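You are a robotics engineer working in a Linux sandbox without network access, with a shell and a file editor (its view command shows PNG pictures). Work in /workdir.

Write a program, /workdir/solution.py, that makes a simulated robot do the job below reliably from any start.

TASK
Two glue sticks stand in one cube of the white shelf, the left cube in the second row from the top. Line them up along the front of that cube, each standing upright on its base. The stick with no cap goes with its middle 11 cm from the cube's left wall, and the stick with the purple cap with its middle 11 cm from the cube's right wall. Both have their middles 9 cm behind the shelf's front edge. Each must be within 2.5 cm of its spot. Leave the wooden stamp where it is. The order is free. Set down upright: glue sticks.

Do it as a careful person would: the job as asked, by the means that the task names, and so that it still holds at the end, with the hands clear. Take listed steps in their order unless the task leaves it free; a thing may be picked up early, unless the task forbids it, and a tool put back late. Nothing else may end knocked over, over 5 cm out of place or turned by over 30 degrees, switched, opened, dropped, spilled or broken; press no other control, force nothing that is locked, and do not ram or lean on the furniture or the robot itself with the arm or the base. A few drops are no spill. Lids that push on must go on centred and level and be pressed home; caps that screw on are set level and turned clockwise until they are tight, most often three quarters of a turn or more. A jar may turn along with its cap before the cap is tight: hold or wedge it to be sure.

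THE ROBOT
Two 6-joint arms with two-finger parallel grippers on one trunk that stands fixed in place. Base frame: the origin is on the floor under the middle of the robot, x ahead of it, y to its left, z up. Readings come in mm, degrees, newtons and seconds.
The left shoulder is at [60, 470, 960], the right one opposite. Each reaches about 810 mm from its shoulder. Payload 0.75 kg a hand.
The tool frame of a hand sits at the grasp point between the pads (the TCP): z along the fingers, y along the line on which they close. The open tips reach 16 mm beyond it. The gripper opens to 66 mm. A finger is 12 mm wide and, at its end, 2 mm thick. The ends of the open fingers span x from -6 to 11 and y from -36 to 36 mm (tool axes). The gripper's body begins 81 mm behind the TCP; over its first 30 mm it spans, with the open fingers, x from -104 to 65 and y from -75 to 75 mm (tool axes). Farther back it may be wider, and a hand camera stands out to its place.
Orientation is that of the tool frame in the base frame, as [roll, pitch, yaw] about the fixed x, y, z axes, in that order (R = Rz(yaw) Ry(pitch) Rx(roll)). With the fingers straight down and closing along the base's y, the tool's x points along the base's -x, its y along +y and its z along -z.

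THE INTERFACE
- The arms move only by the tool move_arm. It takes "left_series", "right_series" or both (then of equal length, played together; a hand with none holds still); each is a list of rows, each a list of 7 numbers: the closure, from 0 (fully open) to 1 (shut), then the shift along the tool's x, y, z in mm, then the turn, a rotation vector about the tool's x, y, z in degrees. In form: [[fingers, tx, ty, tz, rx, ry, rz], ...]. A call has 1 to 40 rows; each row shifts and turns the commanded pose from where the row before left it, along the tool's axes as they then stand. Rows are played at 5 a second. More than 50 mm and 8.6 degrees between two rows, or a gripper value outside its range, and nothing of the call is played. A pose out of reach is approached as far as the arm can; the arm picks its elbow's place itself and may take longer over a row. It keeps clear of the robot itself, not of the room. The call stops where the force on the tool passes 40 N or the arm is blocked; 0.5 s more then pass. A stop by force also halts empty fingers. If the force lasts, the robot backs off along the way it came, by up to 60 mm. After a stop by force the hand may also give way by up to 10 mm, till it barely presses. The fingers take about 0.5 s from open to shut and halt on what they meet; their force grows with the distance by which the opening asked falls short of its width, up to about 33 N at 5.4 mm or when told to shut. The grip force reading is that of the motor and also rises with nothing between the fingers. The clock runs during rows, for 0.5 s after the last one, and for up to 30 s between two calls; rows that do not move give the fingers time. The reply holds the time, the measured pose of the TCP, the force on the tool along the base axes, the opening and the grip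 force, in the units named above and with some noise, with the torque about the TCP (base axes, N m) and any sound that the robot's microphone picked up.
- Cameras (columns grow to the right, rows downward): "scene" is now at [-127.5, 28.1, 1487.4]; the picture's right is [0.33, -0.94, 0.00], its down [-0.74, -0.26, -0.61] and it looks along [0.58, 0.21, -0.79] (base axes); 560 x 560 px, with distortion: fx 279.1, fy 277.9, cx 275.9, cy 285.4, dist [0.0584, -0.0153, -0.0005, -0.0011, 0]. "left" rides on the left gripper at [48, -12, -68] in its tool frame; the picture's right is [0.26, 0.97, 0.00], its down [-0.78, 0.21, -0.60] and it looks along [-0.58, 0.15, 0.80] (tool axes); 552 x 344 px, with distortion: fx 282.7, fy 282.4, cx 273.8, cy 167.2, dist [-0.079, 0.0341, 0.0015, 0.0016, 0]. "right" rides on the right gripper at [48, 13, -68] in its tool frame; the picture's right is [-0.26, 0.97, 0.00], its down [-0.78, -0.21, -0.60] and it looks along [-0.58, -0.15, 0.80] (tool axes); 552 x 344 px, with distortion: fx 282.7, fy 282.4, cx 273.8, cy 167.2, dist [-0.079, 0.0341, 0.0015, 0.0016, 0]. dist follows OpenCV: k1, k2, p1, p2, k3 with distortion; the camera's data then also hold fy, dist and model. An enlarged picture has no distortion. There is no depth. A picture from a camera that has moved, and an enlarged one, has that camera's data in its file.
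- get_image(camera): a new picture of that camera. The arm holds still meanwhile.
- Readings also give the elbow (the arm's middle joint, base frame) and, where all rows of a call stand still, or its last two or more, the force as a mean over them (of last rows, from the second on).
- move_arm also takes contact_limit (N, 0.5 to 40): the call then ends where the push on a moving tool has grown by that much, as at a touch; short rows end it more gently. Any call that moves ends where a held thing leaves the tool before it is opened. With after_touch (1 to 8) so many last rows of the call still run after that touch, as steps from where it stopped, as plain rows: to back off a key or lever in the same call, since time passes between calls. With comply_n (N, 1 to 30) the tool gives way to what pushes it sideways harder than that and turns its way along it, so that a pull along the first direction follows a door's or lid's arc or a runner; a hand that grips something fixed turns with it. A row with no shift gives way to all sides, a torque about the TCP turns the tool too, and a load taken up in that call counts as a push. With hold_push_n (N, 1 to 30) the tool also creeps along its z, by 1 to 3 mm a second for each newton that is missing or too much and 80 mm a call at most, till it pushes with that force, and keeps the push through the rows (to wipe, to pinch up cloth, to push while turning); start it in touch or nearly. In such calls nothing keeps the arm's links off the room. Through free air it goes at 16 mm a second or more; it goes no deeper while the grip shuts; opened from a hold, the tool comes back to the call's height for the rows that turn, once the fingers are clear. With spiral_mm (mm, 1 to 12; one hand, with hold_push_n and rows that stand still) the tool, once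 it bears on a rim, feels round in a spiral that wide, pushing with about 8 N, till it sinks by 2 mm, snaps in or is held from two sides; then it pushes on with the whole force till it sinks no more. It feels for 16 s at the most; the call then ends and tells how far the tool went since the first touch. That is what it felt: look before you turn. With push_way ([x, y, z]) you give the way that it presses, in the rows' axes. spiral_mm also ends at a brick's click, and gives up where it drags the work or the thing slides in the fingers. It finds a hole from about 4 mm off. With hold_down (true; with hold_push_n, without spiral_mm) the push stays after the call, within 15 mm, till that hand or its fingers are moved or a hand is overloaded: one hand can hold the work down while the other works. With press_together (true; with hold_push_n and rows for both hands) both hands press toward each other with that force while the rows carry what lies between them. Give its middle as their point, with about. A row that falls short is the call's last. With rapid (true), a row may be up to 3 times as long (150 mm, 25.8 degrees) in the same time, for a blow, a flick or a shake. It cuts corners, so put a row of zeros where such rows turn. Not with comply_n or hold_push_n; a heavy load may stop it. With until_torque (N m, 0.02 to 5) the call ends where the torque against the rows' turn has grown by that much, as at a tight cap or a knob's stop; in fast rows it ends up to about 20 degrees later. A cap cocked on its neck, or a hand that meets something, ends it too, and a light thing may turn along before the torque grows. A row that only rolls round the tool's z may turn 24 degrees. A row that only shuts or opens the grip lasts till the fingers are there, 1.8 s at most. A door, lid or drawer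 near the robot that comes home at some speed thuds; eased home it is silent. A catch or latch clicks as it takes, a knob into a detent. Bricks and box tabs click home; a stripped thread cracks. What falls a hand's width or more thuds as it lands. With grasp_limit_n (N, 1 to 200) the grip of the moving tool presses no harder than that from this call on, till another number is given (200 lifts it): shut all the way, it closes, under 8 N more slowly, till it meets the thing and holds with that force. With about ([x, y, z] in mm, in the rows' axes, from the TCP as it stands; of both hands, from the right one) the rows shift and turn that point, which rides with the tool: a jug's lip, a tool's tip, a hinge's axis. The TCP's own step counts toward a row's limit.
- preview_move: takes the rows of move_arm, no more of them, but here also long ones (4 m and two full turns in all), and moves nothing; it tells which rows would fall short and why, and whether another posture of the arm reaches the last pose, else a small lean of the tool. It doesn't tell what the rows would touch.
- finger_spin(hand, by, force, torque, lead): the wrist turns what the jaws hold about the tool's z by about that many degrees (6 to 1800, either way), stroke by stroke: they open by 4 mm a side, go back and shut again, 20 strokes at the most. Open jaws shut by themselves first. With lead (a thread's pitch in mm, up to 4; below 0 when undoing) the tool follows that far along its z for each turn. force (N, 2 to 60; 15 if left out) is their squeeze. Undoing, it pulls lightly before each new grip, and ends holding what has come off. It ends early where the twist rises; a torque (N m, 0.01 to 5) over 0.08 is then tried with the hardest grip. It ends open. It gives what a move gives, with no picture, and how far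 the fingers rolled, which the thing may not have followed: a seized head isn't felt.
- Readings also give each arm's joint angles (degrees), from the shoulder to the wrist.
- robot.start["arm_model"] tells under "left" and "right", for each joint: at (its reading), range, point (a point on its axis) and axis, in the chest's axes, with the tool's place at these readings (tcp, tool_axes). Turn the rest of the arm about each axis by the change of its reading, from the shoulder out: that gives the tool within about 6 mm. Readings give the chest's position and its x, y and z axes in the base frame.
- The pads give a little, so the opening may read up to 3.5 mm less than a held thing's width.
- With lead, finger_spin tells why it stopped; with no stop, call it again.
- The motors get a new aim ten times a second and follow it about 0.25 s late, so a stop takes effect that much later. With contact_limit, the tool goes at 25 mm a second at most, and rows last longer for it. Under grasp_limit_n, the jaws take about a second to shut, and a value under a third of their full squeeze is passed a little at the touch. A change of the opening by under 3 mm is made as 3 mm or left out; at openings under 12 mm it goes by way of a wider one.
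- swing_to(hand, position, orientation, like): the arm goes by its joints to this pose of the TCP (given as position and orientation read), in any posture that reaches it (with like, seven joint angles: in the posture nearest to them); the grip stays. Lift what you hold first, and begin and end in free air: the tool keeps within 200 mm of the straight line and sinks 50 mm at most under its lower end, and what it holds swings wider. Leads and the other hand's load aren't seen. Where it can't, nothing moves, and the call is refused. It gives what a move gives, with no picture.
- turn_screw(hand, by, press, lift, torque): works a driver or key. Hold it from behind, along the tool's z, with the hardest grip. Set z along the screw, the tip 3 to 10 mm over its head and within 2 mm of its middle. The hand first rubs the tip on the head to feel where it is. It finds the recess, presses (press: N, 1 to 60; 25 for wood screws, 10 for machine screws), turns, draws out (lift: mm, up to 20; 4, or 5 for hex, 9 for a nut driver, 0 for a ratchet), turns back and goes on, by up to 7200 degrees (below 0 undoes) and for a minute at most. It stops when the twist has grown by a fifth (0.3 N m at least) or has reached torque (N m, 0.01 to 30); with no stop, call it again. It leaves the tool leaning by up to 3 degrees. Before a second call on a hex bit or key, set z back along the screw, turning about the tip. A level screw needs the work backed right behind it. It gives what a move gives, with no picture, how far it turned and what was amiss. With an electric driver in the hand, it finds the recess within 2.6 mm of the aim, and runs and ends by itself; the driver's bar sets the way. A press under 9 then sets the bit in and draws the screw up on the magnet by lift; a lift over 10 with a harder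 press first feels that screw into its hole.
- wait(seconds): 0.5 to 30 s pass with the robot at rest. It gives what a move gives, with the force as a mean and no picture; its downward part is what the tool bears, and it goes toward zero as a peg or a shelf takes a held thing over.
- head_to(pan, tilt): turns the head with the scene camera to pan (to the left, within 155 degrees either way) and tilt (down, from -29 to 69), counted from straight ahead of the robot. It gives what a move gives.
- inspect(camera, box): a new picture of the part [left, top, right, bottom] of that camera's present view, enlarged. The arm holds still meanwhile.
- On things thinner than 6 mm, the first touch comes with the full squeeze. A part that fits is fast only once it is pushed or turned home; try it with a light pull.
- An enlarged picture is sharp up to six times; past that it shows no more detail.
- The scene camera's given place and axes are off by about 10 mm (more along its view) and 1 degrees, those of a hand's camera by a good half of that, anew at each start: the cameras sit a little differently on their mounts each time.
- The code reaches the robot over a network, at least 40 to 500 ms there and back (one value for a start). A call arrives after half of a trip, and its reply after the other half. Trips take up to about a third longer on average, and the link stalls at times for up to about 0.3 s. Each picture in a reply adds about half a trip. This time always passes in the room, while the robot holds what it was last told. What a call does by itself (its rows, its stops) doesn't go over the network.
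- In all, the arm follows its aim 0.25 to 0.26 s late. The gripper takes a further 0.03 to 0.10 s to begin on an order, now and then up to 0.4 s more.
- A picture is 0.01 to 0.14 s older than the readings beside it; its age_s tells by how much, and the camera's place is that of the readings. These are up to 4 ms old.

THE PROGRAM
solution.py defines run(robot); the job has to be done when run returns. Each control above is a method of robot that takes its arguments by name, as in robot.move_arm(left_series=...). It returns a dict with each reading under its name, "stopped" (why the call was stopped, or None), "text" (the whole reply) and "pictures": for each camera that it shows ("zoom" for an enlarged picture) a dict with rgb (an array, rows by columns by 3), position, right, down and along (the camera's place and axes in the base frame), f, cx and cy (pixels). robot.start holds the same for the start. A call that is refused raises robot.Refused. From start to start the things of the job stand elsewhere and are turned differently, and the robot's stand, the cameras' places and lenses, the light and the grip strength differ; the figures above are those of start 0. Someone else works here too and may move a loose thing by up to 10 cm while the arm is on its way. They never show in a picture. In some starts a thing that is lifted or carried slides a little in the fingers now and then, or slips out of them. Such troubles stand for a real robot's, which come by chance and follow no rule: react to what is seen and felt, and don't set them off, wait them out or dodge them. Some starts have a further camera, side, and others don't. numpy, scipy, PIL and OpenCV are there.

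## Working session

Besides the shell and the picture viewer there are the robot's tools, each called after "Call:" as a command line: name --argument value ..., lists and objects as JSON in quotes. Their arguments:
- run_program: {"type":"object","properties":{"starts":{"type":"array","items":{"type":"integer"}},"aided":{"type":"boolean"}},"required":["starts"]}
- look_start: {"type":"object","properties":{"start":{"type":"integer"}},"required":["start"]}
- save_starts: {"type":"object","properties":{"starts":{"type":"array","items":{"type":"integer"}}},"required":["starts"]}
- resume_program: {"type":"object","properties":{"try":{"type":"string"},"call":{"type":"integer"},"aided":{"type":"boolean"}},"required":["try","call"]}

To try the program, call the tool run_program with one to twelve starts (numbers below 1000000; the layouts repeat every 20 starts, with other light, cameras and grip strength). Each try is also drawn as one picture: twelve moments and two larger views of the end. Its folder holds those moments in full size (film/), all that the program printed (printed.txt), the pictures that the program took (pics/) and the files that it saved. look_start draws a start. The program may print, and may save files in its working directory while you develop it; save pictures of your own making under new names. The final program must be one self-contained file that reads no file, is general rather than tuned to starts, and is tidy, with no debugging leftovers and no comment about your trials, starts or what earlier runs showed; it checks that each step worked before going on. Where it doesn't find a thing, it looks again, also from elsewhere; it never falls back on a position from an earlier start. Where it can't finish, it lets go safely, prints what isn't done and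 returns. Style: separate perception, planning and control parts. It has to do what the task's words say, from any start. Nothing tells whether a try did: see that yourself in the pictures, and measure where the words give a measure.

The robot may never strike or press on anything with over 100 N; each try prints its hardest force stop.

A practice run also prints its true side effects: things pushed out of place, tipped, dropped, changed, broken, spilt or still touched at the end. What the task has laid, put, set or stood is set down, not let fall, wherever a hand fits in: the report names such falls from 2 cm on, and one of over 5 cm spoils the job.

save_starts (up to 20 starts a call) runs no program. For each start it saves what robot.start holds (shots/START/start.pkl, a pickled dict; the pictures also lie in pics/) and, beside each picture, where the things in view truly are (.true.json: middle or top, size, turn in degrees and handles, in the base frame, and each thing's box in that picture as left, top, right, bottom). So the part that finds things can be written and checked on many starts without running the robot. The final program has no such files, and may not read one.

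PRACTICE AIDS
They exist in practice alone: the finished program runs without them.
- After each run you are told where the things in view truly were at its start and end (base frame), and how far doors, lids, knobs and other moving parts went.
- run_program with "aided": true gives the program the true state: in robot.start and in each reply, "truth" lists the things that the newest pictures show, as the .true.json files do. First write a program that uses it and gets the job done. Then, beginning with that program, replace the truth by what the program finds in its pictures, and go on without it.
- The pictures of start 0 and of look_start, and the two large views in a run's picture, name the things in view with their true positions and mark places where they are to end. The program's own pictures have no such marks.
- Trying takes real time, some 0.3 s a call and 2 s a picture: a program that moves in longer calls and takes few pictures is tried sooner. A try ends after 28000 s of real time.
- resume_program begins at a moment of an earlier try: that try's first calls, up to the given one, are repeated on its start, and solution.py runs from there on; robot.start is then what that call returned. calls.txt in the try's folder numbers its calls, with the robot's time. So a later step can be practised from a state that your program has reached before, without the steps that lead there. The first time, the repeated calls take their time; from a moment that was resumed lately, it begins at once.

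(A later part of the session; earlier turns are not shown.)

Call:
run_program --starts '[44,55,56,58]'

```text
start 44: the program ran to its end; ended at 152 s after 104 calls; force stops 0; side effects: none; picture: runs/009_start44/film.png
truly, at the start (base frame, mm): glue stick middle [487.0, 123.0, 784.0], turned 142.0 degrees; second left craft shelf cube top [489.0, -23.0, 743.0], turned -90.0 degrees; glue stick middle [489.0, -164.0, 784.0], turned -90.0 degrees; tall glass middle [417.0, 42.0, 1170.0], turned -84.0 degrees; art brush middle [425.0, 22.0, 1222.0], turned -67.0 degrees; art brush middle [435.0, 30.0, 1222.0], turned -35.0 degrees; food box middle [389.0, -378.0, 1126.0], turned -90.0 degrees; glue cap middle [489.0, -164.0, 813.0], turned -90.0 degrees; art brush middle [430.0, 57.0, 1220.0], turned 11.0 degrees; art brush middle [439.0, 47.0, 1222.0], turned 13.0 degrees; lid middle [389.0, -378.0, 1155.0], turned -90.0 degrees; glue stick knob middle [489.0, -164.0, 747.0], turned to -0.0 degrees (shut 0.0, open 1800.0); ball of yarn middle [546.0, -377.0, 1135.0], turned -89.0 degrees; construction paper middle [404.0, -370.0, 743.0], its own corners [[322.0, -260.0, 743.0], [334.0, -488.0, 743.0], [486.0, -481.0, 743.0], [474.0, -252.0, 743.0]], 100% lying open; construction paper middle [411.0, -375.0, 743.0], its own corners [[343.0, -255.0, 743.0], [327.0, -484.0, 743.0], [479.0, -495.0, 743.0], [495.0, -266.0, 743.0]], 100% lying open; construction paper middle [418.0, -380.0, 744.0], its own corners [[340.0, -267.0, 744.0], [344.0, -496.0, 744.0], [496.0, -493.0, 744.0], [492.0, -264.0, 744.0]], 100% lying open
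truly, at the end (base frame, mm): glue stick middle [386.0, 40.0, 784.0], turned 132.0 degrees; second left craft shelf cube top [489.0, -23.0, 743.0], turned -90.0 degrees; glue stick middle [388.0, -78.0, 784.0], turned -77.0 degrees; food box middle [389.0, -378.0, 1126.0], turned -90.0 degrees; lid middle [389.0, -378.0, 1155.0], turned -90.0 degrees; glue cap middle [388.0, -78.0, 813.0], turned -77.0 degrees; construction paper middle [404.0, -370.0, 743.0], its own corners [[322.0, -260.0, 743.0], [334.0, -488.0, 743.0], [486.0, -481.0, 743.0], [474.0, -252.0, 743.0]], 100% lying open; construction paper middle [411.0, -375.0, 743.0], its own corners [[343.0, -255.0, 743.0], [327.0, -484.0, 743.0], [479.0, -495.0, 743.0], [495.0, -266.0, 743.0]], 100% lying open; construction paper middle [418.0, -380.0, 744.0], its own corners [[340.0, -267.0, 744.0], [344.0, -496.0, 744.0], [496.0, -493.0, 744.0], [492.0, -264.0, 744.0]], 100% lying open; construction paper middle [425.0, -385.0, 744.0], its own corners [[364.0, -262.0, 744.0], [335.0, -490.0, 744.0], [486.0, -508.0, 744.0], [514.0, -280.0, 744.0]], 100% lying open; tall glass middle [417.0, 42.0, 1170.0], turned -84.0 degrees; glue stick knob middle [388.0, -78.0, 747.0], turned to 0.0 degrees (shut 0.0, open 1800.0); glue stick knob middle [386.0, 40.0, 747.0], turned to 720.0 degrees (shut 0.0, open 1800.0); art brush middle [430.0, 57.0, 1220.0], turned 11.0 degrees; ball of yarn middle [546.0, -377.0, 1135.0], turned -89.0 degrees; art brush middle [439.0, 47.0, 1222.0], turned 13.0 degrees
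truly, parts that move: glue stick knob turns from 0 (shut) to 1800 (open) degrees: -0 at the start, -0 to 720 on the way, 720 at the end; glue slides from 0 (shut) to 20 (open) mm: 8 at the start, 8 to 8 on the way, 8 at the end; glue stick knob turns from 0 (shut) to 1800 (open) degrees: -0 at the start, -0 to -0 on the way, -0 at the end; glue stick knob turns from 0 (shut) to 1800 (open) degrees: 720 at the start, 720 to 720 on the way, 720 at the end; glue stick knob turns from 0 (shut) to 1800 (open) degrees: 0 at the start, 0 to 0 on the way, 0 at the end; glue stick knob turns from 0 (shut) to 1800 (open) degrees: 720 at the start, 720 to 720 on the way, 720 at the end
Both glue sticks stand on their spots.
calls 104 cpu 19

start 55: the program ran to its end; ended at 155 s after 95 calls; force stops 0; side effects: none; picture: runs/009_start55/film.png
truly, at the start (base frame, mm): glue stick middle [346.0, 85.0, 784.0], turned 96.0 degrees; second left craft shelf cube top [489.0, -73.0, 743.0], turned -90.0 degrees; glue stick middle [489.0, -135.0, 784.0], turned -90.0 degrees; tall glass middle [417.0, -8.0, 1170.0], turned -84.0 degrees; art brush middle [425.0, -28.0, 1222.0], turned -67.0 degrees; art brush middle [430.0, 7.0, 1220.0], turned 11.0 degrees; art brush middle [439.0, -3.0, 1222.0], turned 13.0 degrees; food box middle [389.0, -428.0, 1126.0], turned -90.0 degrees; glue cap middle [489.0, -135.0, 813.0], turned -90.0 degrees; glue middle [346.0, 85.0, 811.0], slid to 8.0 (shut 0.0, open 20.0); lid middle [389.0, -428.0, 1155.0], turned -90.0 degrees; glue stick knob middle [489.0, -135.0, 747.0], turned to -0.0 degrees (shut 0.0, open 1800.0); glue stick knob middle [346.0, 85.0, 747.0], turned to 720.0 degrees (shut 0.0, open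 1800.0); ball of yarn middle [545.0, -427.0, 1135.0], turned -89.0 degrees; construction paper middle [404.0, -420.0, 743.0], its own corners [[322.0, -310.0, 743.0], [334.0, -538.0, 743.0], [486.0, -531.0, 743.0], [474.0, -302.0, 743.0]], 100% lying open; construction paper middle [411.0, -425.0, 743.0], its own corners [[343.0, -305.0, 743.0], [327.0, -534.0, 743.0], [479.0, -545.0, 743.0], [495.0, -316.0, 743.0]], 100% lying open
truly, at the end (base frame, mm): glue stick middle [391.0, -13.0, 784.0], turned 36.0 degrees; second left craft shelf cube top [489.0, -73.0, 743.0], turned -90.0 degrees; glue stick middle [388.0, -132.0, 784.0], turned -103.0 degrees; food box middle [389.0, -428.0, 1126.0], turned -90.0 degrees; glue cap middle [388.0, -132.0, 813.0], turned -103.0 degrees; lid middle [389.0, -428.0, 1155.0], turned -90.0 degrees; glue stick knob middle [388.0, -132.0, 747.0], turned to 0.0 degrees (shut 0.0, open 1800.0); construction paper middle [404.0, -420.0, 743.0], its own corners [[322.0, -310.0, 743.0], [334.0, -538.0, 743.0], [486.0, -531.0, 743.0], [474.0, -302.0, 743.0]], 100% lying open; construction paper middle [411.0, -425.0, 743.0], its own corners [[343.0, -305.0, 743.0], [327.0, -534.0, 743.0], [479.0, -545.0, 743.0], [495.0, -316.0, 743.0]], 100% lying open; glue middle [391.0, -13.0, 811.0], slid to 8.0 (shut 0.0, open 20.0); construction paper middle [418.0, -430.0, 744.0], its own corners [[340.0, -317.0, 744.0], [344.0, -546.0, 744.0], [496.0, -543.0, 744.0], [492.0, -314.0, 744.0]], 100% lying open; construction paper middle [425.0, -435.0, 744.0], its own corners [[364.0, -312.0, 744.0], [335.0, -540.0, 744.0], [486.0, -558.0, 744.0], [514.0, -330.0, 744.0]], 100% lying open; tall glass middle [417.0, -8.0, 1170.0], turned -84.0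 degrees; glue stick knob middle [391.0, -13.0, 747.0], turned to 720.0 degrees (shut 0.0, open 1800.0)
truly, parts that move: glue slides from 0 (shut) to 20 (open) mm: 8 at the start, 8 to 8 on the way, 8 at the end; glue stick knob turns from 0 (shut) to 1800 (open) degrees: -0 at the start, -0 to -0 on the way, -0 at the end; glue stick knob turns from 0 (shut) to 1800 (open) degrees: 720 at the start, 720 to 720 on the way, 720 at the end; glue stick knob turns from 0 (shut) to 1800 (open) degrees: 720 at the start, 720 to 720 on the way, 720 at the end; glue stick knob turns from 0 (shut) to 1800 (open) degrees: 0 at the start, 0 to 0 on the way, 0 at the end; glue stick knob turns from 0 (shut) to 1800 (open) degrees: 0 at the start, 0 to 0 on the way, 0 at the end; glue stick knob turns from 0 (shut) to 1800 (open) degrees: 0 at the start, 0 to 0 on the way, 0 at the end; glue stick knob turns from 0 (shut) to 1800 (open) degrees: 0 at the start, 0 to 0 on the way, 0 at the end
Both glue sticks stand on their spots.
calls 95 cpu 23

start 56: the program ran to its end; ended at 181 s after 93 calls; force stops 0; side effects: none; picture: runs/009_start56/film.png
truly, at the start (base frame, mm): glue stick middle [492.0, 80.0, 784.0], turned 129.0 degrees; second left craft shelf cube top [589.0, -72.0, 743.0], turned -90.0 degrees; glue stick middle [404.0, -173.0, 784.0], turned -90.0 degrees; glue cap middle [404.0, -173.0, 813.0], turned -90.0 degrees; glue stick knob middle [404.0, -173.0, 747.0], turned to -0.0 degrees (shut 0.0, open 1800.0); star stamp middle [504.0, -73.0, 756.0], turned -90.0 degrees; construction paper middle [504.0, -420.0, 743.0], its own corners [[422.0, -310.0, 743.0], [434.0, -538.0, 743.0], [586.0, -531.0, 743.0], [574.0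, -302.0, 743.0]], 100% lying open; tall glass middle [517.0, -8.0, 1170.0], turned -84.0 degrees; construction paper middle [511.0, -425.0, 743.0], its own corners [[443.0, -305.0, 743.0], [427.0, -534.0, 743.0], [579.0, -544.0, 743.0], [595.0, -316.0, 743.0]], 100% lying open; construction paper middle [518.0, -430.0, 744.0], its own corners [[440.0, -317.0, 744.0], [444.0, -546.0, 744.0], [596.0, -543.0, 744.0], [592.0, -314.0, 744.0]], 100% lying open; glue middle [492.0, 80.0, 811.0], slid to 8.0 (shut 0.0, open 20.0); construction paper middle [525.0, -435.0, 744.0], its own corners [[464.0, -312.0, 744.0], [435.0, -540.0, 744.0], [586.0, -558.0, 744.0], [614.0, -330.0, 744.0]], 100% lying open; glue stick knob middle [492.0, 80.0, 747.0], turned to 720.0 degrees (shut 0.0, open 1800.0); art brush middle [525.0, -27.0, 1222.0], turned -67.0 degrees; art brush middle [535.0, -20.0, 1222.0], turned -35.0 degrees; art brush middle [530.0, 7.0, 1220.0], turned 11.0 degrees
truly, at the end (base frame, mm): glue stick middle [491.0, -10.0, 784.0], turned 67.0 degrees; second left craft shelf cube top [589.0, -72.0, 743.0], turned -90.0 degrees; glue stick middle [491.0, -128.0, 784.0], turned -80.0 degrees; food box middle [489.0, -427.0, 1126.0], turned -90.0 degrees; lid middle [489.0, -427.0, 1155.0], turned -90.0 degrees; glue cap middle [491.0, -128.0, 813.0], turned -80.0 degrees; glue stick knob middle [491.0, -128.0, 747.0], turned to 0.0 degrees (shut 0.0, open 1800.0)
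truly, parts that move: glue stick knob turns from 0 (shut) to 1800 (open) degrees: -0 at the start, -0 to -0 on the way, -0 at the end; glue slides from 0 (shut) to 20 (open) mm: 8 at the start, 8 to 8 on the way, 8 at the end; glue stick knob turns from 0 (shut) to 1800 (open) degrees: 720 at the start, 720 to 720 on the way, 720 at the end; glue stick knob turns from 0 (shut) to 1800 (open) degrees: -0 at the start, -0 to -0 on the way, 0 at the end; glue stick knob turns from 0 (shut) to 1800 (open) degrees: 720.1 at the start, 720.1 to 720.1 on the way, 720.1 at the end; glue stick knob turns from 0 (shut) to 1800 (open) degrees: 720.1 at the start, 720.1 to 720.1 on the way, 720.1 at the end; glue stick knob turns from 0 (shut) to 1800 (open) degrees: 720.1 at the start, 720.1 to 720.1 on the way, 720.1 at the end; glue stick knob turns from 0 (shut) to 1800 (open) degrees: 720.1 at the start, 720.1 to 720.1 on the way, 720.1 at the end
Both glue sticks stand on their spots.
calls 93 cpu 22

start 58: the program ran to its end; ended at 133 s after 89 calls; force stops 0; side effects: none; picture: runs/009_start58/film.png
truly, at the start (base frame, mm): glue stick middle [533.0, -34.0, 784.0], turned -120.0 degrees; second left craft shelf cube top [539.0, -73.0, 743.0], turned -90.0 degrees; glue stick middle [602.0, -173.0, 784.0], turned -90.0 degrees; tall glass middle [467.0, -8.0, 1170.0], turned -84.0 degrees; glue middle [533.0, -34.0, 811.0], slid to 8.0 (shut 0.0, open 20.0); glue stick knob middle [533.0, -34.0, 747.0], turned to 720.0 degrees (shut 0.0, open 1800.0); glue cap middle [602.0, -173.0, 813.0], turned -90.0 degrees; construction paper middle [454.0, -420.0, 743.0], its own corners [[372.0, -310.0, 743.0], [384.0, -538.0, 743.0],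 [536.0, -531.0, 743.0], [524.0, -302.0, 743.0]], 100% lying open; glue stick knob middle [602.0, -173.0, 747.0], turned to -0.0 degrees (shut 0.0, open 1800.0); construction paper middle [461.0, -425.0, 743.0], its own corners [[393.0, -305.0, 743.0], [377.0, -534.0, 743.0], [529.0, -545.0, 743.0], [545.0, -316.0, 743.0]], 100% lying open; construction paper middle [468.0, -430.0, 744.0], its own corners [[390.0, -317.0, 744.0], [394.0, -546.0, 744.0], [546.0, -543.0, 744.0], [542.0, -314.0, 744.0]], 100% lying open
truly, at the end (base frame, mm): glue stick middle [437.0, -13.0, 784.0], turned -120.0 degrees; second left craft shelf cube top [539.0, -73.0, 743.0], turned -90.0 degrees; glue stick middle [438.0, -130.0, 784.0], turned -81.0 degrees; glue cap middle [438.0, -130.0, 813.0], turned -81.0 degrees; glue stick knob middle [438.0, -130.0, 747.0], turned to 0.0 degrees (shut 0.0, open 1800.0); construction paper middle [454.0, -420.0, 743.0], its own corners [[372.0, -310.0, 743.0], [384.0, -538.0, 743.0], [536.0, -531.0, 743.0], [524.0, -302.0, 743.0]], 100% lying open; construction paper middle [461.0, -425.0, 743.0], its own corners [[393.0, -305.0, 743.0], [377.0, -534.0, 743.0], [529.0, -545.0, 743.0], [545.0, -316.0, 743.0]], 100% lying open; glue middle [437.0, -13.0, 811.0], slid to 8.0 (shut 0.0, open 20.0); construction paper middle [468.0, -430.0, 744.0], its own corners [[390.0, -317.0, 744.0], [394.0, -546.0, 744.0], [546.0, -543.0, 744.0], [542.0, -314.0, 744.0]], 100% lying open; construction paper middle [475.0, -435.0, 744.0], its own corners [[414.0, -312.0, 744.0], [385.0, -540.0, 744.0], [536.0, -558.0, 744.0], [564.0, -330.0, 744.0]], 100% lying open
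truly, parts that move: glue slides from 0 (shut) to 20 (open) mm: 8 at the start, 8 to 8 on the way, 8 at the end; glue stick knob turns from 0 (shut) to 1800 (open) degrees: 720 at the start, 720 to 720 on the way, 720 at the end; glue stick knob turns from 0 (shut) to 1800 (open) degrees: -0 at the start, -0 to -0 on the way, -0 at the end; glue stick knob turns from 0 (shut) to 1800 (open) degrees: 720 at the start, 0 to 720 on the way, 0 at the end; glue stick knob turns from 0 (shut) to 1800 (open) degrees: 720 at the start, 720 to 720 on the way, 720 at the end; glue stick knob turns from 0 (shut) to 1800 (open) degrees: 720 at the start, 720 to 720 on the way, 720 at the end; glue stick knob turns from 0 (shut) to 1800 (open) degrees: 720 at the start, 720 to 720 on the way, 720 at the end; glue stick knob turns from 0 (shut) to 1800 (open) degrees: 720 at the start, 720 to 720 on the way, 720 at the end
Both glue sticks stand on their spots.
calls 89 cpu 18
```

```bash
cd /workdir && mkdir -p keep && cp -r src keep/src_v1 && cat > dev/summ.py <<'E'
import sys,re,glob,pickle,numpy as np
for d in sorted(sum((glob.glob('/workdir/runs/'+a+'*') for a in sys.argv[1:]),[])):
    out=[]; worst=0; last=None
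    for l in open(d+'/log.txt'):
        l=re.sub(r'\s+',' ',re.sub(r'\(\d+\.\ds\)','',l)).strip(); w=l.split(' ')
        nums=lambda s:[float(x) for x in re.findall(r'-?\d+\.?\d*',s)]
        if 'RAISED' in l:
            if l.split('RAISED')[1]!=last: out.append('\n   !! '+l[:150])
            last=l.split('RAISED')[1]; continue
        last=None
        if w[1]=='find_cube': out.append('cube %.0f %.0f s%.0f'%tuple(np.array(nums(l))[[1,2,4]]))
        if w[1]=='learn': out.append('L%.0f'%float(w[2]))
        if w[1]=='find_things': out[-1]+=''.join(k[0] for k in('open','capped','stamp') if k in l)+('(LYING)' if 'ax' in l else '')
        if w[1]=='plan_next' and len(w)>2:
            m=re.search(r'(\w)\w+ (\w)\w+\[(.*?)\].*->\w+\[(.*?)\].*cost (\S+) open (\S+) pick \[(.*?)\](\S+ \S+) held \w+\[(.*?)\]ax\[(.*?)\]',l)
            pick=np.array(nums(m[7])); held=np.array(nums(m[9])); ax=np.array(nums(m[10]))/100
            out.append('\n  %s %s %s(%.0f,%.0f)>(%.0f,%.0f) c%s o%s %s'%(w[0],m[1],m[2],*nums(m[3])[:2],*nums(m[4])[:2],m[5],m[6],m[8]))
        if w[1]=='aim': out.append('aim%s'%np.round(np.array(nums(l)[1:4])-pick).astype(int))
        if w[1]=='look_in_hand':
            n=nums(l); a=np.array(n[4:7])/100; e=np.array(n[1:4])+37*a-held-37*ax; f=np.cross([0,1,0],ax)
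            out.append('ih(%.0f %.1f %.0f t%.0f)'%(-e@f,e[1],e@ax,np.degrees(np.arcsin(np.clip(np.cross(ax,a)[1],-1,1)))))
        if w[1]=='take': out.append(w[-1])
        if w[1]=='settle':
            e=np.linalg.norm(nums(l)[4:7])
            if e>5: out.append('e%.0f'%e)
    print(d.split('/')[-1],' '.join(out))
E
python3 dev/summ.py 008 009
```

```text
008_start42 cube 297 -78 s322 L58ocs L56oc 
  #18 r o(169,14)>(90,59) c0.02 o50 h0 p37 aim[-6  1  1] w17.3 ih(2 -0.3 1 t0) ih(2 -0.3 0 t0) L38ocs 
  #51 r c(155,-100)>(90,-59) c0.04 o50 h-30 p37 aim[-4  0  1] w17.3 ih(2 -0.3 0 t0) ih(3 -0.3 0 t0) L34ocs
009_start44 cube 298 -26 s246 L67cs L50cs L36oc 
  #22 r c(193,-142)>(90,-59) c0.57 o36 h-40 p25 aim[ 0 -4  2] w17.8 ih(1 -0.2 1 t0) ih(1 -0.2 1 t0) e5 L62ocs 
  #67 r o(193,147)>(90,59) c0.52 o29 h40 p25 aim[ 3 -4  3] w18.1 ih(2 -0.5 0 t0) ih(2 -0.1 0 t0) L64ocs
009_start55 cube 293 -68 s295 L60cs L55ocs 
  #18 r c(196,-66)>(90,-59) c0.06 o50 h-30 p31 aim[-4  4  2] w18.0 ih(1 -1.3 1 t0) ih(1 -0.2 -1 t0) e6 L61cs L54ocs 
  #56 r o(51,158)>(90,59) c0.64 o36 h80 p37 aim[-6  3  0] w17.6 ih(2 -0.2 1 t0) ih(2 -0.3 1 t0) L63ocs
009_start56 cube 397 -70 s300 L62cs L61ocs 
  #18 r o(96,152)>(90,59) c0.28 o36 h80 p37 aim[ 2 -3  0] w17.9 ih(3 -0.4 -1 t0) ih(3 -0.3 -1 t0) L60ocs 
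  #55 r c(7,-100)>(90,-59) c0.02 o50 h-10 p45 aim[-3 -1 -1] w17.9 ih(0 -0.2 1 t0) ih(0 -0.2 1 t0) L62ocs
009_start58 cube 348 -69 s207 L59ocs L62ocs 
  #18 r o(188,38)>(90,59) c0.01 o50 h10 p45 aim[0 0 2] w17.6 ih(2 0.0 0 t0) ih(2 0.2 0 t0) L66ocs 
  #51 r c(258,-101)>(90,-59) c0.51 o36 h-30 p25 aim[-2 -2  3] w17.9 ih(2 -0.2 -0 t0) ih(2 0.3 -0 t0) L63ocs
```

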